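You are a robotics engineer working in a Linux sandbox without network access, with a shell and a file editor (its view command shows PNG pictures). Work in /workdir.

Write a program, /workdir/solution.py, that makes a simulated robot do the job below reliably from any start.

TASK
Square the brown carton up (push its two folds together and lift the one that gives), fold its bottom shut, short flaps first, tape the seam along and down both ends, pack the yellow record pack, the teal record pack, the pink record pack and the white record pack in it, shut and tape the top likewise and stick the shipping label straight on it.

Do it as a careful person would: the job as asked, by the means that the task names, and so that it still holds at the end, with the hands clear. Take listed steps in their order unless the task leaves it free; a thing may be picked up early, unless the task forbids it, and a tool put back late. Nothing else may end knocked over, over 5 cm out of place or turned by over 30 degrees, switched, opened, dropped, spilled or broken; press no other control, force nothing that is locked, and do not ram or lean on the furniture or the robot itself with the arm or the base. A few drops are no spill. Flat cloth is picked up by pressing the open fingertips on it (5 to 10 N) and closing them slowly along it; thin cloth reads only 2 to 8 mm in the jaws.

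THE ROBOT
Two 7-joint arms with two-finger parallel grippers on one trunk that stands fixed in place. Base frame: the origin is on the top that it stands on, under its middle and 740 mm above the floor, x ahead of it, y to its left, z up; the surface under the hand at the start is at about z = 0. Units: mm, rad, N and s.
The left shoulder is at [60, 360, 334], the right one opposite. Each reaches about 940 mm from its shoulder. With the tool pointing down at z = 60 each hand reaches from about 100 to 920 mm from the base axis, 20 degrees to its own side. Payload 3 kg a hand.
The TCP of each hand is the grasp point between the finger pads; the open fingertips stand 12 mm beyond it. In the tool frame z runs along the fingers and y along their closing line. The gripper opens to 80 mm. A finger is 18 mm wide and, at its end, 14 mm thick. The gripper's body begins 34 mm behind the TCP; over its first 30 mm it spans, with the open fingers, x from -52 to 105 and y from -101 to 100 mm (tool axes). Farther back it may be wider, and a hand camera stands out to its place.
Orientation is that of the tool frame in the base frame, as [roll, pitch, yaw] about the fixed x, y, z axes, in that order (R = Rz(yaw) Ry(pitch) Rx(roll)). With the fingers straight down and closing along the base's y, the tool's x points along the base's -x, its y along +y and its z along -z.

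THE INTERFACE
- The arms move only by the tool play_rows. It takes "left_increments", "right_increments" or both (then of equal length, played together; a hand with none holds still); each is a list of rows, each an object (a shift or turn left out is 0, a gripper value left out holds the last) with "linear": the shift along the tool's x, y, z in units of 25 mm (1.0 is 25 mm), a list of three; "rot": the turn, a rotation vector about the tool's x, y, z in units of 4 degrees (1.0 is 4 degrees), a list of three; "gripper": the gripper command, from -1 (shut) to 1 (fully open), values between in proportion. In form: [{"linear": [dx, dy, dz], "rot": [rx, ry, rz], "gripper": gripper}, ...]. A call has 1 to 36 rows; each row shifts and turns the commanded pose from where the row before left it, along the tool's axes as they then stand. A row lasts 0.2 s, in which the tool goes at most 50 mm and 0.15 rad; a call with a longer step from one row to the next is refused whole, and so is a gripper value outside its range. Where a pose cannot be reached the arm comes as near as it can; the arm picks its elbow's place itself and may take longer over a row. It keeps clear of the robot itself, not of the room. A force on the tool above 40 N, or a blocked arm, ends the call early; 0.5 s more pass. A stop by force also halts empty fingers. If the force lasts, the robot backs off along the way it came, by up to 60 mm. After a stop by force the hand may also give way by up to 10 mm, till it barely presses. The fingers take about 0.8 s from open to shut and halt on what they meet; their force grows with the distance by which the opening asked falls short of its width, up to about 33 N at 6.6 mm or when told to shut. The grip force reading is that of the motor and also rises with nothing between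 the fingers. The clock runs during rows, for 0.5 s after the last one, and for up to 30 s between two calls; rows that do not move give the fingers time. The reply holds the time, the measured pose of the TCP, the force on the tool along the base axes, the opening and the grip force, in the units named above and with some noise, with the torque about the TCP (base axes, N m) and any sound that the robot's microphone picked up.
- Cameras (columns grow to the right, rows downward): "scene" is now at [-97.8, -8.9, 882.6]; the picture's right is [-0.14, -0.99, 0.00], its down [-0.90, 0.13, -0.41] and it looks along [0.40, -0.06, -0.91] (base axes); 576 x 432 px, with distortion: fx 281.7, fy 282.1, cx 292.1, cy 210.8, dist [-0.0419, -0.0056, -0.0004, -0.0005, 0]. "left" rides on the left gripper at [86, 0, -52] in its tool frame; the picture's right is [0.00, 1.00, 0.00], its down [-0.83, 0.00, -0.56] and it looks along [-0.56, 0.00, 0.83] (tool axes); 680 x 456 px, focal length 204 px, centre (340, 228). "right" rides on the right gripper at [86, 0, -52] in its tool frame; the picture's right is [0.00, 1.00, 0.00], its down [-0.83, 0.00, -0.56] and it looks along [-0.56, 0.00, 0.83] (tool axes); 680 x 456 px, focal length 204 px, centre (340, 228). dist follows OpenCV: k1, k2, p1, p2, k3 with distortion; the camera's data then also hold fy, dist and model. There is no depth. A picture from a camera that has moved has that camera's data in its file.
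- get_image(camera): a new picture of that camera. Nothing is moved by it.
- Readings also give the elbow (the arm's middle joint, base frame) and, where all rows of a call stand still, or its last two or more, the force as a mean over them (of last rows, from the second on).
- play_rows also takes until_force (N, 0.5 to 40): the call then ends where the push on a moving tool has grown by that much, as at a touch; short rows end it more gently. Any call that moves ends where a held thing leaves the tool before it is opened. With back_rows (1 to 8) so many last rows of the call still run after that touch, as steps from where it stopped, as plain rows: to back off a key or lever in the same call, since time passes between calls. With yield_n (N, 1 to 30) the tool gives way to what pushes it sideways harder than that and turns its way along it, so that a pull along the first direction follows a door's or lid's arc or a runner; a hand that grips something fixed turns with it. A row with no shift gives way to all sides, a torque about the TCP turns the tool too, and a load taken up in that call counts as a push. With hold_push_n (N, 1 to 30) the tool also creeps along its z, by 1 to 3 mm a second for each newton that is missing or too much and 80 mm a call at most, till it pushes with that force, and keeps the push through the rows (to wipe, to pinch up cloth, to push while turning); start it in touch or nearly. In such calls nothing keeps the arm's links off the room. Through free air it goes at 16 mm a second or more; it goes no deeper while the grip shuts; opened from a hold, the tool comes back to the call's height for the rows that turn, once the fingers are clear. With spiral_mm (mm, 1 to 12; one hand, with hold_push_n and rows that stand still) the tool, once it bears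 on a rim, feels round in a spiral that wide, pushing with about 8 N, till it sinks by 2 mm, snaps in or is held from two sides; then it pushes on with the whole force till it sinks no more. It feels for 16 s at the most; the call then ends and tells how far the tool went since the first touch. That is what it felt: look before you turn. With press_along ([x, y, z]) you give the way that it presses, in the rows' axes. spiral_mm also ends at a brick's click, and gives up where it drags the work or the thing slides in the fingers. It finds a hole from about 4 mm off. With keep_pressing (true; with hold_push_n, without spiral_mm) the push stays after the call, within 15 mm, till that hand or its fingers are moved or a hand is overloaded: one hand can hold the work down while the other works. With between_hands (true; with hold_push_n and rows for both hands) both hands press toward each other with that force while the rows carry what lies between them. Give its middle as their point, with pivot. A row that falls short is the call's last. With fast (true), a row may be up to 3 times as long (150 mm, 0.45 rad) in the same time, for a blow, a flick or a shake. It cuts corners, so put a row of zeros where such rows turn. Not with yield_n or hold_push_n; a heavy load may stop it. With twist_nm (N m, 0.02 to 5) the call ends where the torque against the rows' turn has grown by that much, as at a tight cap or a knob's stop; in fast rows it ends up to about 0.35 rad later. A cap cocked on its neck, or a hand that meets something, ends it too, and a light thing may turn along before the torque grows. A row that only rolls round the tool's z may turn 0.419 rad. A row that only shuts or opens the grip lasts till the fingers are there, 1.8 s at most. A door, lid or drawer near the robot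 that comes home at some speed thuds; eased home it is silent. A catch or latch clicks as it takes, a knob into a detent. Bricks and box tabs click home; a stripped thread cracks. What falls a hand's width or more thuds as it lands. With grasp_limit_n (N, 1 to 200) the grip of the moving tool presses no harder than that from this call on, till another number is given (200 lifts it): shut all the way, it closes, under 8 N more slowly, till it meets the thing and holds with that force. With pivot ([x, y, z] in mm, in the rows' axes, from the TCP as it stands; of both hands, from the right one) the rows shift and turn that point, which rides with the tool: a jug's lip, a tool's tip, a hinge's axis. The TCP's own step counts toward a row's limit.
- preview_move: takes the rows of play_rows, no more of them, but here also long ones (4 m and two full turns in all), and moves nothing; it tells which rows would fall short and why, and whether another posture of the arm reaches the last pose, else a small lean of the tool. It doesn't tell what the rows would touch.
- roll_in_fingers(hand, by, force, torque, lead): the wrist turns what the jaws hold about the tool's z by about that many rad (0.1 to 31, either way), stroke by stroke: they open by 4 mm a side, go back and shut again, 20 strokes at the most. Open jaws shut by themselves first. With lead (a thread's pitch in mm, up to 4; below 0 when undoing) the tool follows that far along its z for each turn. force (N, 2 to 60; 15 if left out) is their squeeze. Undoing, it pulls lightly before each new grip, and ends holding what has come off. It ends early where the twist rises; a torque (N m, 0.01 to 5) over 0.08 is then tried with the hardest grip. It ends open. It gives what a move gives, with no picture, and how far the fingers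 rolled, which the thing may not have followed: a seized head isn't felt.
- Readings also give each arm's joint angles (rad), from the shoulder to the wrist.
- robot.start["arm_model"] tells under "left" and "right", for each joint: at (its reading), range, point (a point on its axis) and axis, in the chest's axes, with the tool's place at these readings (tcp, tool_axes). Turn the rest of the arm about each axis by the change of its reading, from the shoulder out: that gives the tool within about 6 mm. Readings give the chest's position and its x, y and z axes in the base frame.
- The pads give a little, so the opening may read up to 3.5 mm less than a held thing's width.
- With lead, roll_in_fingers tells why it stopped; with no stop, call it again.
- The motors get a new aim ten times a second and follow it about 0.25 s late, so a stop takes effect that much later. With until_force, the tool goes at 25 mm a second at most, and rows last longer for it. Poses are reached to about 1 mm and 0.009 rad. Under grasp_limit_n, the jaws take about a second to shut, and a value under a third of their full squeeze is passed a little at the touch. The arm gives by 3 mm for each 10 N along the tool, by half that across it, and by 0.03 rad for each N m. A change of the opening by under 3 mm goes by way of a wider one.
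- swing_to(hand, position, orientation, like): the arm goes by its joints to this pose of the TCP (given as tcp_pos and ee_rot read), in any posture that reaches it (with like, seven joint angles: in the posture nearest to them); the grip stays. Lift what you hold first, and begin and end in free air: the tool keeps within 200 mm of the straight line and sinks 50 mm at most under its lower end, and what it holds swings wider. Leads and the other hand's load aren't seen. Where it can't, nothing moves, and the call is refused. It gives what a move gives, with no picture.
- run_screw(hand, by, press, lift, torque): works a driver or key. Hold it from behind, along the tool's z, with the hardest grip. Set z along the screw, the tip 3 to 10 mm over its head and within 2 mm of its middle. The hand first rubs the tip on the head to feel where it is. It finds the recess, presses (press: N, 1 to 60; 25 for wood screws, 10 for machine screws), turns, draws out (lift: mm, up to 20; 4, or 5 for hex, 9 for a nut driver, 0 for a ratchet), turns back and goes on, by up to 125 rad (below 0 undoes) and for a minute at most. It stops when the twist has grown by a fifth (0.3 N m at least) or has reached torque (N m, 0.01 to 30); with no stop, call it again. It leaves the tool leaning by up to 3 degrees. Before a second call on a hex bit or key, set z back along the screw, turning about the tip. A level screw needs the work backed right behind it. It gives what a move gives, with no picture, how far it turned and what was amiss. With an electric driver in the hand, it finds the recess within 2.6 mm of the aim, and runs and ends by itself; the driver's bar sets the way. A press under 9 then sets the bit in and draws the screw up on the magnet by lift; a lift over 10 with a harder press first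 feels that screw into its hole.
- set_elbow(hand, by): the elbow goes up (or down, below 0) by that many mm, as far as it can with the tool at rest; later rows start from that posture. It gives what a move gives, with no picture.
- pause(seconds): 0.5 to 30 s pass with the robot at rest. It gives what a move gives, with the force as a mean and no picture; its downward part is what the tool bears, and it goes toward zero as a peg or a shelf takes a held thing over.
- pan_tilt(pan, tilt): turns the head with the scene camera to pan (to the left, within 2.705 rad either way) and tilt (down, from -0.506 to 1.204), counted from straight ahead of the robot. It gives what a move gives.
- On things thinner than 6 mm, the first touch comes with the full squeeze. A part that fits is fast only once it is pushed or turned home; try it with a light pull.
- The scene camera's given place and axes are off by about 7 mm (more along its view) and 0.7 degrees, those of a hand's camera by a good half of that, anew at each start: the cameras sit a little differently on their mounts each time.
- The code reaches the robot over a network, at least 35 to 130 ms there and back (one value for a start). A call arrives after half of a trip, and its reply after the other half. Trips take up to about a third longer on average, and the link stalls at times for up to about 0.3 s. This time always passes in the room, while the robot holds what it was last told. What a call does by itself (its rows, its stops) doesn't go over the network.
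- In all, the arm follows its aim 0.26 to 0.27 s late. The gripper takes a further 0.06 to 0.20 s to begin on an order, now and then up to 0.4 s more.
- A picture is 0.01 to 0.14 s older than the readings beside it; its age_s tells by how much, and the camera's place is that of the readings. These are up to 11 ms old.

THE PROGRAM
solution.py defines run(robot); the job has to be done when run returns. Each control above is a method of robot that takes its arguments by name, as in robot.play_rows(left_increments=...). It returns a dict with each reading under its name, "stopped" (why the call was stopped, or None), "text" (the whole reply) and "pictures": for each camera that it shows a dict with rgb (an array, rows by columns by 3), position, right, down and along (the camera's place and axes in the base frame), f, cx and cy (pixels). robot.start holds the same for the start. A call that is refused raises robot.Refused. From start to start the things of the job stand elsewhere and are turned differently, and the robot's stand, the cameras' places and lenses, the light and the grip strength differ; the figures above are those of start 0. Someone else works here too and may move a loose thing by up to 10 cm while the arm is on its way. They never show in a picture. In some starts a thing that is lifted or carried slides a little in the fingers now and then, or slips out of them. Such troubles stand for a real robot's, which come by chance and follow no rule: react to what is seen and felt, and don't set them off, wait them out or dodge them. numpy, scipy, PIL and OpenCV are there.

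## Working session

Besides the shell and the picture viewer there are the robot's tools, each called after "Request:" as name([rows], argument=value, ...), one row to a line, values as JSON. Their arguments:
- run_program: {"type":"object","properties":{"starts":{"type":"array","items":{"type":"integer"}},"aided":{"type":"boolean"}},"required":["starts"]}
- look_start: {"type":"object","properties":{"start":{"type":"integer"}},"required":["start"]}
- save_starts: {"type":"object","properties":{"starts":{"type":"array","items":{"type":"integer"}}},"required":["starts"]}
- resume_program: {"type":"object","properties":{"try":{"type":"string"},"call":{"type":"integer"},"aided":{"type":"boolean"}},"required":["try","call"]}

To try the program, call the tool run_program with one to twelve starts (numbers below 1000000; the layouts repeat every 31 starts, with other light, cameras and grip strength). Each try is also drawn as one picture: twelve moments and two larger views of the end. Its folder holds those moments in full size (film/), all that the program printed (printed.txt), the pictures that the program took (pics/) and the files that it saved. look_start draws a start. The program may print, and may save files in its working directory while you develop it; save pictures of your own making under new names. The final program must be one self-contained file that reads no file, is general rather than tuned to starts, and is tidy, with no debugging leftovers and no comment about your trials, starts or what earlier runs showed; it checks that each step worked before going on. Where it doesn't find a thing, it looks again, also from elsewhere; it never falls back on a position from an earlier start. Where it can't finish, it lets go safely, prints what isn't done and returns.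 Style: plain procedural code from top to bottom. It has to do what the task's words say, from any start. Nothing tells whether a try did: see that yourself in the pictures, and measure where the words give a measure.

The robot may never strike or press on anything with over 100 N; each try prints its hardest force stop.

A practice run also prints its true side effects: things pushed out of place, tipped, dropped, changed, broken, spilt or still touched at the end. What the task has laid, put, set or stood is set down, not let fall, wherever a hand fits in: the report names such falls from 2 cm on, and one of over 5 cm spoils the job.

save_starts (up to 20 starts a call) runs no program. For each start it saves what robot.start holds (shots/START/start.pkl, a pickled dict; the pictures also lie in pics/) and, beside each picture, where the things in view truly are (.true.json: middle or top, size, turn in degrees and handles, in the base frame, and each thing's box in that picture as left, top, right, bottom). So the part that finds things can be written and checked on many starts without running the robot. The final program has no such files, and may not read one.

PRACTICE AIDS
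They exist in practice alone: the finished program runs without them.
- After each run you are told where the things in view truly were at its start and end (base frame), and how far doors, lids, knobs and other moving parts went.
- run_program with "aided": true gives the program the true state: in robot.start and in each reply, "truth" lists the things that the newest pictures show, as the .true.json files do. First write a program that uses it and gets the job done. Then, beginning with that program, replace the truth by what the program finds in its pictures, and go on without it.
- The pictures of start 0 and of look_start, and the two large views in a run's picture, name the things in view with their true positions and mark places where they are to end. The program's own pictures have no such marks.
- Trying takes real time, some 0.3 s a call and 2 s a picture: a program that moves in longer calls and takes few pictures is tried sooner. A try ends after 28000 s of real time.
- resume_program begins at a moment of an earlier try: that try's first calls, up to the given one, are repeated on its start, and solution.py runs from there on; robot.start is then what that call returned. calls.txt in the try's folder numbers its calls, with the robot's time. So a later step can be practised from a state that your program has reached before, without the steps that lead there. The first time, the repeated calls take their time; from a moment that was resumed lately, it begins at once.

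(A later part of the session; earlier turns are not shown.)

Request:
run_program(starts=[0,1,2,3,5,7,10,13,16,18,20,25], aided=true)

```text
start 0: the program ran to its end; ended at 501 s after 238 calls; force stops 0; side effects: none; picture: runs/077_start0/film.png
truly, at the start (base frame, mm): brown carton middle [207.0, -112.0, 2.0], turned -96.0 degrees; yellow record pack middle [127.0, 137.0, 92.0], turned -82.0 degrees; brown carton inside top [111.0, -103.0, 94.0], turned -96.0 degrees; teal record pack middle [216.0, 191.0, 92.0], turned -76.0 degrees; pink record pack middle [288.0, 166.0, 92.0], turned -89.0 degrees; white record pack middle [364.0, 191.0, 92.0], turned -76.0 degrees; shipping label middle [386.0, -483.0, 75.0], turned -113.0 degrees; leaflet middle [526.0, -152.0, 133.0], turned -89.0 degrees; brown carton back top flap middle [338.0, -306.0, 12.0], turned to 0.0 degrees (shut 90.0, open 0.0); label feeder middle [410.0, -493.0, 38.0], turned -113.0 degrees; brown carton front top flap middle [355.0, -127.0, 2.0], turned to 0.0 degrees (shut 90.0, open 0.0); brown carton left top flap middle [353.0, -111.0, 9.0], turned to 0.0 degrees (shut 90.0, open 0.0)
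truly, at the end (base frame, mm): brown carton middle [214.0, 45.0, 194.0], turned -86.0 degrees; yellow record pack middle [336.0, -749.0, 92.0], turned 90.0 degrees; brown carton inside top [306.0, 51.0, 291.0], turned -86.0 degrees; teal record pack middle [398.0, -749.0, 92.0], turned -90.0 degrees; pink record pack middle [458.0, -749.0, 92.0], turned -90.0 degrees; white record pack middle [517.0, -748.0, 92.0], turned -90.0 degrees; shipping label middle [386.0, -483.0, 75.0], turned -113.0 degrees; red tape gun middle [349.0, -333.0, 72.0], turned -179.0 degrees; label feeder middle [410.0, -493.0, 38.0], turned -113.0 degrees; brown carton right bottom flap middle [313.0, -57.0, 339.0], turned to 0.0 degrees (shut 90.0, open 0.0); brown carton right wall middle [313.0, -57.0, 194.0], turned to 89.0 degrees (shut 90.0, open 0.0); leaflet middle [529.0, -152.0, 133.0], turned -89.0 degrees
truly, parts that move: brown carton back top flap turns from 90 (shut) to 0 (open) degrees: 0 at the start, -0.6 to 0 on the way, -0.4 at the end; brown carton front top flap turns from 90 (shut) to 0 (open) degrees: 0 at the start, 0 to 0.1 on the way, 0 at the end; brown carton left top flap turns from 90 (shut) to 0 (open) degrees: 0 at the start, 0 to 0.3 on the way, 0.1 at the end; brown carton back wall turns from 90 (shut) to 0 (open) degrees: 178 at the start, 46.5 to 178 on the way, 91 at the end; brown carton left wall turns from 90 (shut) to 0 (open) degrees: 2 at the start, 2 to 133.5 on the way, 89 at the end; brown carton left bottom flap turns from 90 (shut) to 0 (open) degrees: 0 at the start, 0 to 0 on the way, 0 at the end; brown carton front bottom flap turns from 90 (shut) to 0 (open) degrees: 0 at the start, 0 to 0.2 on the way, 0.2 at the end; brown carton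 right top flap turns from 90 (shut) to 0 (open) degrees: -0 at the start, -0 to -0 on the way, -0 at the end

start 1: the program ran to its end; ended at 411 s after 205 calls; force stops 0; side effects: ds gun is still touched; picture: runs/077_start1/film.png
truly, at the start (base frame, mm): yellow record pack middle [120.0, 104.0, 92.0], turned -96.0 degrees; brown carton inside top [91.0, -180.0, 94.0], turned -77.0 degrees; teal record pack middle [202.0, 82.0, 92.0], turned -103.0 degrees; pink record pack middle [310.0, 154.0, 92.0], turned -82.0 degrees; white record pack middle [430.0, 108.0, 92.0], turned -99.0 degrees; shipping label middle [374.0, -548.0, 75.0], turned -119.0 degrees; leaflet middle [538.0, -239.0, 133.0], turned -87.0 degrees; brown carton back top flap middle [372.0, -297.0, 12.0], turned to 0.0 degrees (shut 90.0, open 0.0); brown carton back wall middle [228.0, -332.0, 12.0], turned to 178.0 degrees (shut 90.0, open 0.0); label feeder middle [397.0, -561.0, 38.0], turned -119.0 degrees; brown carton front top flap middle [330.0, -122.0, 2.0], turned to 0.0 degrees (shut 90.0, open 0.0); brown carton left top flap middle [323.0, -108.0, 9.0], turned to 0.0 degrees (shut 90.0, open 0.0)
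truly, at the end (base frame, mm): brown carton middle [216.0, 46.0, 194.0], turned -86.0 degrees; yellow record pack middle [339.0, -800.0, 92.0], turned -90.0 degrees; brown carton inside top [307.0, 52.0, 291.0], turned -86.0 degrees; teal record pack middle [399.0, -801.0, 92.0], turned 90.0 degrees; pink record pack middle [459.0, -800.0, 92.0], turned -90.0 degrees; white record pack middle [518.0, -801.0, 92.0], turned 90.0 degrees; shipping label middle [374.0, -548.0, 75.0], turned -119.0 degrees; red tape gun middle [275.0, -446.0, 49.0], turned -153.0 degrees; label feeder middle [397.0, -561.0, 38.0], turned -119.0 degrees; leaflet middle [538.0, -239.0, 133.0], turned -87.0 degrees; brown carton right wall middle [315.0, -56.0, 194.0], turned to 88.7 degrees (shut 90.0, open 0.0)
truly, parts that move: brown carton back top flap turns from 90 (shut) to 0 (open) degrees: 0 at the start, 0 to 0.1 on the way, 0.1 at the end; brown carton back wall turns from 90 (shut) to 0 (open) degrees: 178 at the start, 46.6 to 178 on the way, 91.3 at the end; brown carton front top flap turns from 90 (shut) to 0 (open) degrees: 0 at the start, 0 to 0.1 on the way, -0 at the end; brown carton left top flap turns from 90 (shut) to 0 (open) degrees: 0 at the start, 0 to 0.3 on the way, 0.2 at the end; brown carton left wall turns from 90 (shut) to 0 (open) degrees: 2 at the start, 2 to 133.4 on the way, 88.7 at the end; brown carton left bottom flap turns from 90 (shut) to 0 (open) degrees: 0 at the start, 0 to 0 on the way, 0 at the end; brown carton front bottom flap turns from 90 (shut) to 0 (open) degrees: 0 at the start, 0 to 0.2 on the way, 0.2 at the end; brown carton back bottom flap turns from 90 (shut) to 0 (open) degrees: 0 at the start, 0 to 0 on the way, 0 at the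 end

start 2: the program ran to its end; ended at 498 s after 229 calls; force stops 0; side effects: none; picture: runs/077_start2/film.png
truly, at the start (base frame, mm): yellow record pack middle [118.0, 156.0, 92.0], turned -60.0 degrees; brown carton inside top [80.0, -106.0, 94.0], turned -82.0 degrees; teal record pack middle [240.0, 177.0, 92.0], turned -84.0 degrees; pink record pack middle [308.0, 175.0, 92.0], turned -94.0 degrees; white record pack middle [413.0, 176.0, 92.0], turned -111.0 degrees; shipping label middle [289.0, -445.0, 75.0], turned -95.0 degrees; leaflet middle [532.0, -158.0, 133.0], turned -95.0 degrees; brown carton back top flap middle [349.0, -249.0, 12.0], turned to 0.0 degrees (shut 90.0, open 0.0); label feeder middle [315.0, -447.0, 38.0], turned -95.0 degrees; brown carton left top flap middle [318.0, -57.0, 9.0], turned to 0.0 degrees (shut 90.0, open 0.0); brown carton front top flap middle [324.0, -71.0, 2.0], turned to 0.0 degrees (shut 90.0, open 0.0)
truly, at the end (base frame, mm): brown carton middle [216.0, 44.0, 194.0], turned -86.0 degrees; yellow record pack middle [458.0, -528.0, 92.0], turned -90.0 degrees; brown carton inside top [307.0, 51.0, 291.0], turned -86.0 degrees; teal record pack middle [517.0, -529.0, 92.0], turned -90.0 degrees; pink record pack middle [458.0, -746.0, 92.0], turned -90.0 degrees; white record pack middle [517.0, -747.0, 92.0], turned -90.0 degrees; shipping label middle [289.0, -445.0, 75.0], turned -95.0 degrees; red tape gun middle [196.0, -620.0, 49.0], turned 107.0 degrees; label feeder middle [315.0, -447.0, 38.0], turned -95.0 degrees
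truly, parts that move: brown carton back top flap turns from 90 (shut) to 0 (open) degrees: 0 at the start, 0 to 2.3 on the way, 2.3 at the end; brown carton left top flap turns from 90 (shut) to 0 (open) degrees: 0 at the start, 0 to 0.2 on the way, 0.2 at the end; brown carton front top flap turns from 90 (shut) to 0 (open) degrees: 0 at the start, 0 to 0.1 on the way, 0.1 at the end; brown carton back wall turns from 90 (shut) to 0 (open) degrees: 178 at the start, 46.7 to 178 on the way, 90.6 at the end; brown carton left wall turns from 90 (shut) to 0 (open) degrees: 2 at the start, 2 to 133.3 on the way, 89.4 at the end; brown carton back bottom flap turns from 90 (shut) to 0 (open) degrees: 0 at the start, 0 to 0 on the way, 0 at the end; brown carton left bottom flap turns from 90 (shut) to 0 (open) degrees: 0 at the start, 0 to 0 on the way, 0 at the end; brown carton front bottom flap turns from 90 (shut) to 0 (open) degrees: 0 at the start, 0 to 0 on the way, 0 at the end

start 3: the program ran to its end; ended at 457 s after 241 calls; force stops 1, the hardest at 40 N; side effects: ds pack is still touched; picture: runs/077_start3/film.png
truly, at the start (base frame, mm): yellow record pack middle [125.0, 129.0, 92.0], turned -67.0 degrees; brown carton inside top [128.0, -148.0, 94.0], turned -85.0 degrees; teal record pack middle [228.0, 121.0, 92.0], turned -100.0 degrees; pink record pack middle [308.0, 90.0, 92.0], turned -91.0 degrees; white record pack middle [403.0, 140.0, 92.0], turned -98.0 degrees; shipping label middle [295.0, -516.0, 75.0], turned -85.0 degrees; leaflet middle [543.0, -209.0, 133.0], turned -88.0 degrees; brown carton back top flap middle [389.0, -306.0, 12.0], turned to 0.0 degrees (shut 90.0, open 0.0); label feeder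 middle [321.0, -514.0, 38.0], turned -85.0 degrees
truly, at the end (base frame, mm): brown carton middle [214.0, 44.0, 194.0], turned -85.0 degrees; yellow record pack middle [519.0, -579.0, 92.0], turned 90.0 degrees; brown carton inside top [305.0, 51.0, 291.0], turned -85.0 degrees; teal record pack middle [394.0, -802.0, 92.0], turned 90.0 degrees; pink record pack middle [458.0, -799.0, 92.0], turned 90.0 degrees; white record pack middle [520.0, -796.0, 92.0], turned 90.0 degrees; shipping label middle [295.0, -516.0, 75.0], turned -85.0 degrees; red tape gun middle [308.0, -641.0, 78.0], turned 92.0 degrees; label feeder middle [321.0, -514.0, 38.0], turned -85.0 degrees
truly, parts that move: brown carton back top flap turns from 90 (shut) to 0 (open) degrees: 0 at the start, 0 to 3.4 on the way, 1.9 at the end; brown carton left top flap turns from 90 (shut) to 0 (open) degrees: 0 at the start, 0 to 0.2 on the way, 0.2 at the end; brown carton front top flap turns from 90 (shut) to 0 (open) degrees: 0 at the start, 0 to 0.1 on the way, 0 at the end; brown carton left wall turns from 90 (shut) to 0 (open) degrees: 2 at the start, 2 to 133.7 on the way, 89.4 at the end; brown carton back wall turns from 90 (shut) to 0 (open) degrees: 178 at the start, 46.3 to 178 on the way, 90.6 at the end; brown carton left bottom flap turns from 90 (shut) to 0 (open) degrees: 0 at the start, 0 to 0 on the way, 0 at the end; brown carton front bottom flap turns from 90 (shut) to 0 (open) degrees: 0 at the start, 0 to 0.1 on the way, 0.1 at the end; brown carton back bottom flap turns from 90 (shut) to 0 (open) degrees: 0 at the start, 0 to 0 on the way, 0 at the end

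start 5: the program ran to its end; ended at 574 s after 276 calls; force stops 0; side effects: none; picture: runs/077_start5/film.png
truly, at the start (base frame, mm): brown carton middle [248.0, -71.0, 2.0], turned -92.0 degrees; yellow record pack middle [101.0, 152.0, 92.0], turned -84.0 degrees; brown carton inside top [151.0, -68.0, 94.0], turned -92.0 degrees; teal record pack middle [188.0, 162.0, 92.0], turned -96.0 degrees; pink record pack middle [303.0, 173.0, 92.0], turned -77.0 degrees; white record pack middle [400.0, 133.0, 92.0], turned -96.0 degrees; shipping label middle [262.0, -451.0, 75.0], turned -102.0 degrees; leaflet middle [543.0, -207.0, 133.0], turned -92.0 degrees; brown carton back top flap middle [390.0, -257.0, 12.0], turned to 0.0 degrees (shut 90.0, open 0.0)
truly, at the end (base frame, mm): brown carton middle [215.0, 45.0, 194.0], turned -86.0 degrees; yellow record pack middle [430.0, -537.0, 92.0], turned -90.0 degrees; brown carton inside top [307.0, 52.0, 291.0], turned -86.0 degrees; teal record pack middle [397.0, -750.0, 92.0], turned 90.0 degrees; pink record pack middle [458.0, -749.0, 92.0], turned 90.0 degrees; white record pack middle [517.0, -745.0, 92.0], turned 90.0 degrees; shipping label middle [262.0, -451.0, 75.0], turned -102.0 degrees; red tape gun middle [271.0, -293.0, 58.0], turned 74.0 degrees; label feeder middle [288.0, -456.0, 38.0], turned -102.0 degrees; leaflet middle [547.0, -208.0, 133.0], turned -92.0 degrees; brown carton right wall middle [315.0, -56.0, 194.0], turned to 88.7 degrees (shut 90.0, open 0.0); brown carton right bottom flap middle [315.0, -56.0, 339.0], turned to -0.0 degrees (shut 90.0, open 0.0); brown carton front top flap middle [215.0, 45.0, 45.0], turned to 0.0 degrees (shut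 90.0, open 0.0); brown carton back top flap middle [398.0, 56.0, 45.0], turned to 0.3 degrees (shut 90.0, open 0.0); brown carton back wall middle [399.0, 56.0, 194.0], turned to 91.3 degrees (shut 90.0, open 0.0); brown carton front bottom flap middle [215.0, 45.0, 343.0], turned to 0.1 degrees (shut 90.0, open 0.0)
truly, parts that move: brown carton back top flap turns from 90 (shut) to 0 (open) degrees: 0 at the start, 0 to 0.3 on the way, 0.3 at the end; brown carton left top flap turns from 90 (shut) to 0 (open) degrees: 0 at the start, 0 to 0.1 on the way, 0.1 at the end; brown carton back wall turns from 90 (shut) to 0 (open) degrees: 178 at the start, 46.9 to 178 on the way, 91.3 at the end; brown carton front top flap turns from 90 (shut) to 0 (open) degrees: 0 at the start, 0 to 0.1 on the way, 0 at the end; brown carton left wall turns from 90 (shut) to 0 (open) degrees: 2 at the start, 2 to 133.1 on the way, 88.7 at the end; brown carton back bottom flap turns from 90 (shut) to 0 (open) degrees: 0 at the start, 0 to 0 on the way, 0 at the end; brown carton left bottom flap turns from 90 (shut) to 0 (open) degrees: 0 at the start, 0 to 0 on the way, 0 at the end; brown carton right top flap turns from 90 (shut) to 0 (open) degrees: -0 at the start, -0 to -0 on the way, -0 at the end

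start 7: the program ran to its end; ended at 394 s after 206 calls; force stops 0; side effects: none; picture: runs/077_start7/film.png
truly, at the start (base frame, mm): yellow record pack middle [89.0, 155.0, 92.0], turned -88.0 degrees; brown carton inside top [67.0, -90.0, 94.0], turned -90.0 degrees; teal record pack middle [169.0, 159.0, 92.0], turned -91.0 degrees; pink record pack middle [249.0, 155.0, 92.0], turned -90.0 degrees; white record pack middle [329.0, 159.0, 92.0], turned -92.0 degrees; shipping label middle [274.0, -470.0, 75.0], turned -90.0 degrees; leaflet middle [490.0, -180.0, 133.0], turned -90.0 degrees; brown carton back top flap middle [313.0, -270.0, 12.0], turned to 0.0 degrees (shut 90.0, open 0.0); brown carton left top flap middle [309.0, -75.0, 9.0], turned to 0.0 degrees (shut 90.0, open 0.0); brown carton front top flap middle [313.0, -90.0, 2.0], turned to 0.0 degrees (shut 90.0, open 0.0)
truly, at the end (base frame, mm): brown carton middle [181.0, 43.0, 194.0], turned -86.0 degrees; yellow record pack middle [468.0, -528.0, 92.0], turned -90.0 degrees; brown carton inside top [273.0, 50.0, 291.0], turned -86.0 degrees; teal record pack middle [344.0, -749.0, 92.0], turned 90.0 degrees; pink record pack middle [405.0, -751.0, 92.0], turned 90.0 degrees; white record pack middle [467.0, -749.0, 92.0], turned 90.0 degrees; shipping label middle [274.0, -470.0, 75.0], turned -90.0 degrees; label feeder middle [300.0, -470.0, 38.0], turned -90.0 degrees; red tape gun middle [339.0, -329.0, 29.0], turned 111.0 degrees; brown carton right bottom flap middle [281.0, -57.0, 339.0], turned to -0.0 degrees (shut 90.0, open 0.0); leaflet middle [504.0, -174.0, 133.0], turned -90.0 degrees; brown carton right wall middle [281.0, -57.0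, 194.0], turned to 89.8 degrees (shut 90.0, open 0.0); brown carton right top flap middle [281.0, -57.0, 49.0], turned to -0.0 degrees (shut 90.0, open 0.0); brown carton back bottom flap middle [365.0, 56.0, 343.0], turned to 0.1 degrees (shut 90.0, open 0.0)
truly, parts that move: brown carton back top flap turns from 90 (shut) to 0 (open) degrees: 0 at the start, 0 to 1.8 on the way, 1.6 at the end; brown carton left top flap turns from 90 (shut) to 0 (open) degrees: 0 at the start, 0 to 0.3 on the way, 0.2 at the end; brown carton front top flap turns from 90 (shut) to 0 (open) degrees: 0 at the start, 0 to 0.1 on the way, 0 at the end; brown carton back wall turns from 90 (shut) to 0 (open) degrees: 178 at the start, 46.3 to 178 on the way, 90.2 at the end; brown carton left wall turns from 90 (shut) to 0 (open) degrees: 2 at the start, 2 to 133.7 on the way, 89.8 at the end; brown carton right wall turns from 90 (shut) to 0 (open) degrees: 2 at the start, 2 to 133.7 on the way, 89.8 at the end; brown carton back bottom flap turns from 90 (shut) to 0 (open) degrees: 0 at the start, 0 to 0.1 on the way, 0.1 at the end; brown carton left bottom flap turns from 90 (shut) to 0 (open) degrees: 0 at the start, 0 to 0 on the way, 0 at the end

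start 10: the program ran to its end; ended at 413 s after 210 calls; force stops 0; side effects: none; picture: runs/077_start10/film.png
truly, at the start (base frame, mm): yellow record pack middle [110.0, 154.0, 92.0], turned -97.0 degrees; brown carton inside top [138.0, -131.0, 94.0], turned -92.0 degrees; teal record pack middle [173.0, 174.0, 92.0], turned -89.0 degrees; pink record pack middle [325.0, 153.0, 92.0], turned -91.0 degrees; white record pack middle [417.0, 177.0, 92.0], turned -80.0 degrees; shipping label middle [391.0, -492.0, 75.0], turned -75.0 degrees; leaflet middle [539.0, -156.0, 133.0], turned -91.0 degrees; brown carton back top flap middle [378.0, -319.0, 12.0], turned to 0.0 degrees (shut 90.0, open 0.0); label feeder middle [416.0, -485.0, 38.0], turned -75.0 degrees; brown carton front top flap middle [384.0, -139.0, 2.0], turned to 0.0 degrees (shut 90.0, open 0.0); brown carton left top flap middle [380.0, -124.0, 9.0], turned to 0.0 degrees (shut 90.0, open 0.0); brown carton back wall middle [229.0, -314.0, 12.0], turned to 178.0 degrees (shut 90.0, open 0.0)
truly, at the end (base frame, mm): brown carton middle [214.0, 44.0, 194.0], turned -87.0 degrees; yellow record pack middle [337.0, -751.0, 92.0], turned -93.0 degrees; brown carton inside top [306.0, 49.0, 291.0], turned -87.0 degrees; teal record pack middle [396.0, -749.0, 92.0], turned 90.0 degrees; pink record pack middle [457.0, -748.0, 92.0], turned 90.0 degrees; white record pack middle [518.0, -749.0, 92.0], turned -90.0 degrees; shipping label middle [391.0, -492.0, 75.0], turned -75.0 degrees; red tape gun middle [286.0, -651.0, 29.0], turned 81.0 degrees; label feeder middle [416.0, -485.0, 38.0], turned -75.0 degrees
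truly, parts that move: brown carton back top flap turns from 90 (shut) to 0 (open) degrees: 0 at the start, -0.5 to 1.5 on the way, 1.5 at the end; brown carton front top flap turns from 90 (shut) to 0 (open) degrees: 0 at the start, 0 to 0.2 on the way, 0 at the end; brown carton left top flap turns from 90 (shut) to 0 (open) degrees: 0 at the start, 0 to 0.3 on the way, 0.2 at the end; brown carton back wall turns from 90 (shut) to 0 (open) degrees: 178 at the start, 46.5 to 178 on the way, 89.9 at the end; brown carton left wall turns from 90 (shut) to 0 (open) degrees: 2 at the start, 2 to 133.5 on the way, 90.1 at the end; brown carton left bottom flap turns from 90 (shut) to 0 (open) degrees: 0 at the start, 0 to 0 on the way, 0 at the end; brown carton front bottom flap turns from 90 (shut) to 0 (open) degrees: 0 at the start, 0 to 0.1 on the way, 0.1 at the end; brown carton back bottom flap turns from 90 (shut) to 0 (open) degrees: 0 at the start, 0 to 0.1 on the way, 0.1 at the end

start 13: the program ran to its end; ended at 336 s after 187 calls; force stops 0; side effects: none; picture: runs/077_start13/film.png
truly, at the start (base frame, mm): yellow record pack middle [126.0, 170.0, 92.0], turned -70.0 degrees; brown carton inside top [116.0, -23.0, 94.0], turned -105.0 degrees; teal record pack middle [216.0, 235.0, 92.0], turned -102.0 degrees; pink record pack middle [312.0, 220.0, 92.0], turned -95.0 degrees; white record pack middle [404.0, 241.0, 92.0], turned -80.0 degrees; shipping label middle [415.0, -424.0, 75.0], turned -106.0 degrees; leaflet middle [548.0, -107.0, 133.0], turned -90.0 degrees; brown carton left top flap middle [354.0, -71.0, 9.0], turned to 0.0 degrees (shut 90.0, open 0.0); brown carton front top flap middle [354.0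, -86.0, 2.0], turned to 0.0 degrees (shut 90.0, open 0.0); brown carton back top flap middle [307.0, -260.0, 12.0], turned to 0.0 degrees (shut 90.0, open 0.0); label feeder middle [440.0, -431.0, 38.0], turned -106.0 degrees
truly, at the end (base frame, mm): brown carton middle [229.0, 60.0, 194.0], turned -72.0 degrees; yellow record pack middle [331.0, -724.0, 92.0], turned -150.0 degrees; brown carton inside top [317.0, 88.0, 291.0], turned -72.0 degrees; teal record pack middle [520.0, -565.0, 92.0], turned -180.0 degrees; pink record pack middle [459.0, -699.0, 92.0], turned 90.0 degrees; white record pack middle [519.0, -699.0, 92.0], turned -90.0 degrees; shipping label middle [415.0, -424.0, 75.0], turned -106.0 degrees; brown carton back bottom flap middle [407.0, 108.0, 343.0], turned to 0.1 degrees (shut 90.0, open 0.0); brown carton right bottom flap middle [351.0, -18.0, 339.0], turned to -0.1 degrees (shut 90.0, open 0.0); brown carton front bottom flap middle [229.0, 60.0, 343.0], turned to 0.1 degrees (shut 90.0, open 0.0); brown carton left bottom flap middle [285.0, 185.0, 339.0], turned to 0.1 degrees (shut 90.0, open 0.0); brown carton back wall middle [407.0, 108.0, 194.0], turned to 92.9 degrees (shut 90.0, open 0.0); brown carton right wall middle [351.0, -18.0, 194.0], turned to 87.1 degrees (shut 90.0, open 0.0); brown carton left wall middle [285.0, 186.0, 194.0], turned to 87.1 degrees (shut 90.0, open 0.0)
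truly, parts that move: brown carton left top flap turns from 90 (shut) to 0 (open) degrees: 0 at the start, 0 to 0.1 on the way, 0.1 at the end; brown carton front top flap turns from 90 (shut) to 0 (open) degrees: 0 at the start, 0 to 0.1 on the way, 0 at the end; brown carton back top flap turns from 90 (shut) to 0 (open) degrees: 0 at the start, 0 to 1.7 on the way, 1.2 at the end; brown carton left wall turns from 90 (shut) to 0 (open) degrees: 2 at the start, 2 to 133.5 on the way, 87.1 at the end; brown carton back wall turns from 90 (shut) to 0 (open) degrees: 178 at the start, 46.5 to 178 on the way, 92.9 at the end; brown carton back bottom flap turns from 90 (shut) to 0 (open) degrees: 0 at the start, 0 to 0.1 on the way, 0.1 at the end; brown carton left bottom flap turns from 90 (shut) to 0 (open) degrees: 0 at the start, 0 to 0.1 on the way, 0.1 at the end; brown carton right top flap turns from 90 (shut) to 0 (open) degrees: -0 at the start, -0 to -0 on the way, -0 at the end

start 16: the program ran to its end; ended at 326 s after 173 calls; force stops 0; side effects: none; picture: runs/077_start16/film.png
truly, at the start (base frame, mm): yellow record pack middle [118.0, 153.0, 92.0], turned -67.0 degrees; brown carton inside top [88.0, -73.0, 94.0], turned -91.0 degrees; teal record pack middle [233.0, 209.0, 92.0], turned -88.0 degrees; pink record pack middle [312.0, 190.0, 92.0], turned -84.0 degrees; white record pack middle [403.0, 191.0, 92.0], turned -107.0 degrees; shipping label middle [259.0, -462.0, 75.0], turned -68.0 degrees; leaflet middle [538.0, -216.0, 133.0], turned -88.0 degrees; brown carton back top flap middle [330.0, -257.0, 12.0], turned to 0.0 degrees (shut 90.0, open 0.0); brown carton front top flap middle [334.0,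 -77.0, 2.0], turned to 0.0 degrees (shut 90.0, open 0.0); brown carton left top flap middle [330.0, -62.0, 9.0], turned to 0.0 degrees (shut 90.0, open 0.0); label feeder middle [283.0, -452.0, 38.0], turned -68.0 degrees; brown carton back wall middle [182.0, -254.0, 12.0], turned to 178.0 degrees (shut 90.0, open 0.0)
truly, at the end (base frame, mm): brown carton middle [217.0, 44.0, 194.0], turned -86.0 degrees; yellow record pack middle [517.0, -614.0, 92.0], turned 180.0 degrees; brown carton inside top [309.0, 51.0, 291.0], turned -86.0 degrees; teal record pack middle [314.0, -799.0, 92.0], turned 180.0 degrees; pink record pack middle [454.0, -749.0, 92.0], turned -90.0 degrees; white record pack middle [517.0, -752.0, 92.0], turned -90.0 degrees; shipping label middle [259.0, -462.0, 75.0], turned -68.0 degrees; brown carton left wall middle [302.0, 156.0, 194.0], turned to 89.3 degrees (shut 90.0, open 0.0); brown carton left bottom flap middle [302.0, 156.0, 339.0], turned to 0.0 degrees (shut 90.0, open 0.0); brown carton left top flap middle [302.0, 156.0, 49.0], turned to 0.2 degrees (shut 90.0, open 0.0); brown carton back wall middle [401.0, 55.0, 194.0], turned to 90.7 degrees (shut 90.0, open 0.0); red tape gun middle [233.0, -683.0, 29.0], turned 30.0 degrees; brown carton back bottom flap middle [401.0, 55.0, 343.0], turned to 0.1 degrees (shut 90.0, open 0.0); brown carton front bottom flap middle [217.0, 44.0, 343.0], turned to 0.1 degrees (shut 90.0, open 0.0); brown carton back top flap middle [401.0, 55.0, 45.0], turned to 0.1 degrees (shut 90.0, open 0.0); brown carton front top flap middle [217.0, 44.0, 45.0], turned to 0.0 degrees (shut 90.0, open 0.0)
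truly, parts that move: brown carton back top flap turns from 90 (shut) to 0 (open) degrees: 0 at the start, 0 to 0.1 on the way, 0.1 at the end; brown carton front top flap turns from 90 (shut) to 0 (open) degrees: 0 at the start, 0 to 0.1 on the way, 0 at the end; brown carton left top flap turns from 90 (shut) to 0 (open) degrees: 0 at the start, 0 to 0.3 on the way, 0.2 at the end; brown carton back wall turns from 90 (shut) to 0 (open) degrees: 178 at the start, 46.1 to 178 on the way, 90.7 at the end; brown carton left wall turns from 90 (shut) to 0 (open) degrees: 2 at the start, 2 to 133.9 on the way, 89.3 at the end; brown carton back bottom flap turns from 90 (shut) to 0 (open) degrees: 0 at the start, 0 to 0.1 on the way, 0.1 at the end; brown carton left bottom flap turns from 90 (shut) to 0 (open) degrees: 0 at the start, 0 to 0 on the way, 0 at the end; brown carton right top flap turns from 90 (shut) to 0 (open) degrees: -0 at the start, -0 to -0 on the way, -0 at the end

start 18: the program ran to its end; ended at 600 s after 270 calls; force stops 0; side effects: none; picture: runs/077_start18/film.png
truly, at the start (base frame, mm): yellow record pack middle [97.0, 125.0, 92.0], turned -77.0 degrees; brown carton inside top [133.0, -103.0, 94.0], turned -110.0 degrees; teal record pack middle [217.0, 153.0, 92.0], turned -112.0 degrees; pink record pack middle [307.0, 151.0, 92.0], turned -94.0 degrees; white record pack middle [423.0, 157.0, 92.0], turned -84.0 degrees; shipping label middle [362.0, -468.0, 75.0], turned -93.0 degrees; leaflet middle [539.0, -162.0, 133.0], turned -90.0 degrees; brown carton left top flap middle [366.0, -170.0, 9.0], turned to 0.0 degrees (shut 90.0, open 0.0); brown carton front top flap middle [365.0, -186.0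, 2.0], turned to 0.0 degrees (shut 90.0, open 0.0); brown carton back top flap middle [305.0, -355.0, 12.0], turned to 0.0 degrees (shut 90.0, open 0.0); label feeder middle [388.0, -470.0, 38.0], turned -93.0 degrees; brown carton left wall middle [230.0, -122.0, 9.0], turned to 2.0 degrees (shut 90.0, open 0.0)
truly, at the end (base frame, mm): brown carton middle [217.0, 45.0, 194.0], turned -86.0 degrees; yellow record pack middle [339.0, -751.0, 92.0], turned -90.0 degrees; brown carton inside top [308.0, 52.0, 291.0], turned -86.0 degrees; teal record pack middle [399.0, -751.0, 92.0], turned 90.0 degrees; pink record pack middle [458.0, -750.0, 92.0], turned 90.0 degrees; white record pack middle [518.0, -749.0, 92.0], turned -90.0 degrees; shipping label middle [362.0, -468.0, 75.0], turned -93.0 degrees; label feeder middle [388.0, -470.0, 38.0], turned -93.0 degrees; red tape gun middle [180.0, -447.0, 27.0], turned 69.0 degrees
truly, parts that move: brown carton left top flap turns from 90 (shut) to 0 (open) degrees: 0 at the start, 0 to 0.2 on the way, 0.2 at the end; brown carton front top flap turns from 90 (shut) to 0 (open) degrees: 0 at the start, 0 to 0.2 on the way, 0 at the end; brown carton back top flap turns from 90 (shut) to 0 (open) degrees: 0 at the start, -0.6 to 1.7 on the way, 1.7 at the end; brown carton left wall turns from 90 (shut) to 0 (open) degrees: 2 at the start, 2 to 133.7 on the way, 88.7 at the end; brown carton back wall turns from 90 (shut) to 0 (open) degrees: 178 at the start, 46.3 to 178 on the way, 91.3 at the end; brown carton left bottom flap turns from 90 (shut) to 0 (open) degrees: 0 at the start, 0 to 0.2 on the way, 0.2 at the end; brown carton front bottom flap turns from 90 (shut) to 0 (open) degrees: 0 at the start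, 0 to 0 on the way, 0 at the end; brown carton right top flap turns from 90 (shut) to 0 (open) degrees: -0 at the start, -0 to -0 on the way, -0 at the end

start 20: the program ran to its end; ended at 564 s after 251 calls; force stops 0; side effects: none; picture: runs/077_start20/film.png
truly, at the start (base frame, mm): yellow record pack middle [84.0, 123.0, 92.0], turned -96.0 degrees; brown carton inside top [115.0, -111.0, 94.0], turned -91.0 degrees; teal record pack middle [211.0, 142.0, 92.0], turned -86.0 degrees; pink record pack middle [305.0, 129.0, 92.0], turned -101.0 degrees; white record pack middle [408.0, 188.0, 92.0], turned -109.0 degrees; shipping label middle [412.0, -483.0, 75.0], turned -109.0 degrees; leaflet middle [533.0, -168.0, 133.0], turned -88.0 degrees; brown carton back top flap middle [359.0, -294.0, 12.0], turned to 0.0 degrees (shut 90.0, open 0.0); brown carton left top flap middle [357.0, -98.0, 9.0], turned to 0.0 degrees (shut 90.0, open 0.0); brown carton front top flap middle [361.0, -114.0, 2.0], turned to 0.0 degrees (shut 90.0, open 0.0); label feeder middle [437.0, -492.0, 38.0], turned -109.0 degrees; brown carton back wall middle [210.0, -292.0, 12.0], turned to 178.0 degrees (shut 90.0, open 0.0); brown carton left wall middle [212.0, -97.0, 9.0], turned to 2.0 degrees (shut 90.0, open 0.0)
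truly, at the end (base frame, mm): brown carton middle [216.0, 43.0, 194.0], turned -85.0 degrees; yellow record pack middle [258.0, -800.0, 92.0], turned 180.0 degrees; brown carton inside top [307.0, 51.0, 291.0], turned -85.0 degrees; teal record pack middle [398.0, -751.0, 92.0], turned 90.0 degrees; pink record pack middle [459.0, -752.0, 92.0], turned 90.0 degrees; white record pack middle [518.0, -750.0, 92.0], turned 90.0 degrees; shipping label middle [412.0, -483.0, 75.0], turned -109.0 degrees; red tape gun middle [109.0, -661.0, 87.0], turned 51.0 degrees; guide pillar middle [129.0, -1100.0, 53.0], turned 90.0 degrees; nickel stamper middle [299.0, -1210.0, 51.0], turned 90.0 degrees; guide pillar middle [129.0, -1160.0, 53.0], turned 90.0 degrees
truly, parts that move: brown carton back top flap turns from 90 (shut) to 0 (open) degrees: 0 at the start, 0 to 3.4 on the way, 1.9 at the end; brown carton left top flap turns from 90 (shut) to 0 (open) degrees: 0 at the start, 0 to 0.2 on the way, 0.2 at the end; brown carton front top flap turns from 90 (shut) to 0 (open) degrees: 0 at the start, 0 to 0.2 on the way, 0.2 at the end; brown carton back wall turns from 90 (shut) to 0 (open) degrees: 178 at the start, 46.3 to 178 on the way, 91.3 at the end; brown carton left wall turns from 90 (shut) to 0 (open) degrees: 2 at the start, 2 to 133.7 on the way, 88.7 at the end; brown carton left bottom flap turns from 90 (shut) to 0 (open) degrees: 0 at the start, 0 to 0 on the way, 0 at the end; brown carton front bottom flap turns from 90 (shut) to 0 (open) degrees: 0 at the start, 0 to 0.1 on the way, 0.1 at the end; brown carton back bottom flap turns from 90 (shut) to 0 (open) degrees: 0 at the start, 0 to 0 on the way, 0 at the end

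start 25: the program ran to its end; ended at 513 s after 219 calls; force stops 0; side effects: none; picture: runs/077_start25/film.png
truly, at the start (base frame, mm): yellow record pack middle [139.0, 155.0, 92.0], turned -88.0 degrees; brown carton inside top [117.0, -90.0, 94.0], turned -90.0 degrees; teal record pack middle [219.0, 159.0, 92.0], turned -91.0 degrees; pink record pack middle [299.0, 155.0, 92.0], turned -90.0 degrees; white record pack middle [379.0, 159.0, 92.0], turned -92.0 degrees; shipping label middle [324.0, -470.0, 75.0], turned -90.0 degrees; leaflet middle [540.0, -180.0, 133.0], turned -90.0 degrees; brown carton back top flap middle [363.0, -270.0, 12.0], turned to 0.0 degrees (shut 90.0, open 0.0); brown carton front top flap middle [363.0, -90.0, 2.0], turned to 0.0 degrees (shut 90.0, open 0.0); brown carton left top flap middle [359.0, -75.0, 9.0], turned to 0.0 degrees (shut 90.0, open 0.0); label feeder middle [350.0, -470.0, 38.0], turned -90.0 degrees; brown carton back wall middle [214.0, -270.0, 12.0], turned to 178.0 degrees (shut 90.0, open 0.0)
truly, at the end (base frame, mm): brown carton middle [217.0, 45.0, 194.0], turned -86.0 degrees; yellow record pack middle [518.0, -534.0, 92.0], turned 90.0 degrees; brown carton inside top [308.0, 52.0, 291.0], turned -86.0 degrees; teal record pack middle [393.0, -750.0, 92.0], turned 90.0 degrees; pink record pack middle [454.0, -750.0, 92.0], turned 90.0 degrees; white record pack middle [516.0, -751.0, 92.0], turned -90.0 degrees; shipping label middle [324.0, -470.0, 75.0], turned -90.0 degrees; red tape gun middle [156.0, -748.0, 87.0], turned 49.0 degrees; guide pillar middle [129.0, -1100.0, 53.0], turned 90.0 degrees
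truly, parts that move: brown carton back top flap turns from 90 (shut) to 0 (open) degrees: 0 at the start, 0 to 0.7 on the way, 0.7 at the end; brown carton front top flap turns from 90 (shut) to 0 (open) degrees: 0 at the start, 0 to 0.1 on the way, 0.1 at the end; brown carton left top flap turns from 90 (shut) to 0 (open) degrees: 0 at the start, 0 to 0 on the way, 0 at the end; brown carton back wall turns from 90 (shut) to 0 (open) degrees: 178 at the start, 46.1 to 178 on the way, 91 at the end; brown carton left wall turns from 90 (shut) to 0 (open) degrees: 2 at the start, 2 to 133.9 on the way, 89 at the end; brown carton left bottom flap turns from 90 (shut) to 0 (open) degrees: 0 at the start, 0 to 0 on the way, 0 at the end; brown carton back bottom flap turns from 90 (shut) to 0 (open) degrees: 0 at the start, 0 to 0 on the way, 0 at the end; brown carton front bottom flap turns from 90 (shut) to 0 (open) degrees: 0 at the start, 0 to 0.1 on the way, 0.1 at the end
```

```bash
cd /workdir; grep -E "DROP|FOUND|TRUE|RECOVERED|FAILED|PRINT|STOP|Error" runs/077_*/log.txt | sed 's/runs.077_start//; s/.log.txt//' | cut -c1-190
```

```text
0:DROP [ 330. -476.  400.] gz [-0.3 -0.8 -0.6]
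0:FOUND [ 518. -328.   97.] -1 tilt 72 [ 423. -332.  105.]
0:TRUE #236 [349.0, -333.0, 72.0] -179.0 90 [[436.0, -331.0, 109.0]] fresh
0:FAILED Trouble('no posture of the arms reaches there') ['run', 'put_gun_handy', 'lay_gun', 'take_gun', 'take_best', 'take_best']
1:DROP [ 357. -480.  294.] gz [-0.7 -0.6 -0.4]
1:FOUND [ 273. -447.   29.] -153 tilt 1 [ 349. -389.   28.]
1:TRUE #193 [274.0, -447.0, 29.0] -153.0 0 [[349.0, -390.0, 29.0]] fresh
1:#204 410 put_gun_handy/lay_gun/take_gun r(305,-411,62) F(0,0,-4) w22  STOP stopped in row 4 (right hand): the arm was blocked (arm near the robot's body); the commanded pose is now the  
1:FAILED Trouble("stopped in row 4 (right hand): the arm was blocked (arm near the robot's body); the commanded pose is now the measured one") ['run', 'put_gun_handy', 'lay_gun', 'take_gun',
10:DROP [ 200. -648.  220.] gz [-0.8 -0.1  0.6]
10:FOUND [ 286. -651.   29.] 81 tilt 0 [ 289. -746.   29.]
10:TRUE #209 [286.0, -651.0, 29.0] 81.0 0 [[289.0, -746.0, 29.0]] fresh
10:FAILED Trouble('no posture of the arms reaches there') ['run', 'put_gun_handy', 'lay_gun', 'take_gun', 'take_best', 'take_best']
13:DROP [ 372. -259.  438.] gz [ 0.9 -0.3  0.3]
13:TRUE #186 [432.0, -134.0, 58.0] -100.0 90 [[448.0, -40.0, 61.0]] 
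13:FAILED Unseen('the gun is nowhere to be seen') ['run', 'look_again', 'search']
16:#172 326 drop_once  STOP stopped (right hand): the held thing left the tool; the commanded pose is now the measured one 
16:FAILED Slipped('it slipped out of the fingers') ['run', 'drop_once', 'swing', 'command', 'command']
18:DROP [ 326. -565.  377.] gz [-0.7 -0.6 -0.4]
18:TRUE #269 [180.0, -447.0, 27.0] 69.0 176 [[130.0, -528.0, 21.0]] fresh
18:FAILED Unseen('the gun is nowhere to be seen') ['run', 'look_again', 'search']
2:DROP [ 255. -600.  191.] gz [-0.7 -0.2  0.7]
2:TRUE #228 [196.0, -620.0, 49.0] 107.0 90 [[222.0, -710.0, 32.0]] fresh
2:FAILED Unseen('the gun is nowhere to be seen') ['run', 'look_again', 'search']
20:DROP [  47. -749.  260.] gz [-0.8  0.6  0.1]
20:TRUE #249 [109.0, -661.0, 87.0] 51.0 90 [[78.0, -699.0, 168.0]] fresh
20:FAILED Unseen('the gun is nowhere to be seen') ['run', 'look_again', 'search']
25:DROP [ 116. -788.  195.] gz [-0.6  0.8  0.2]
25:TRUE #217 [156.0, -748.0, 87.0] 49.0 90 [[124.0, -785.0, 168.0]] fresh
25:FAILED Unseen('the gun is nowhere to be seen') ['run', 'look_again', 'search']
3:DROP [ 263. -643.  206.] gz [-0.4  0.   0.9]
3:FOUND [ 276. -630.   82.] 73 tilt 25 [ 268. -716.   42.]
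3:TRUE #190 [275.0, -629.0, 83.0] 73.0 26 [[267.0, -715.0, 42.0]] fresh
3:RECOVERED
3:DROP [ 286. -641.  230.] gz [-0.6  0.   0.8]
3:FOUND [ 308. -641.   78.] 92 tilt 23 [ 329. -727.   41.]
3:TRUE #235 [308.0, -641.0, 78.0] 92.0 24 [[328.0, -726.0, 40.0]] fresh
3:#240 457 put_gun_handy/lay_gun/take_gun r(327,-681,111) F(-1,0,2) w50  STOP stopped in row 1 (right hand): the force on the tool passed its limit at 40 N (the readings are from after the 
3:FAILED Trouble('stopped in row 1 (right hand): the force on the tool passed its limit at 40 N (the readings are from after the stop); the commanded pose is now the measured one') ['run', '
5:DROP [ 126. -658.  154.] gz [0.  0.2 1. ]
5:FOUND [ 156. -704.   29.] -25 tilt 0 [  64. -679.   29.]
5:TRUE #186 [156.0, -703.0, 29.0] -26.0 0 [[64.0, -679.0, 29.0]] fresh
5:RECOVERED
5:DROP [ 400. -224.  505.] gz [ 0.9 -0.3  0.3]
5:FOUND [ 270. -292.   57.] 74 tilt 25 [ 262. -381.   91.]
5:TRUE #233 [271.0, -293.0, 58.0] 74.0 26 [[262.0, -381.0, 93.0]] fresh
5:FAILED Trouble('a pose is out of reach') ['run', 'put_gun_handy', 'lay_gun', 'take_gun', 'go', 'play']
7:DROP [ 328. -453.  384.] gz [-0.3 -0.8 -0.5]
7:FOUND [ 339. -328.   28.] 111 tilt 1 [ 389. -410.   29.]
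7:TRUE #204 [339.0, -329.0, 29.0] 111.0 0 [[389.0, -410.0, 29.0]] fresh
7:FAILED Trouble('no posture of the arms reaches there') ['run', 'put_gun_handy', 'lay_gun', 'take_gun', 'take_best', 'take_best']
```

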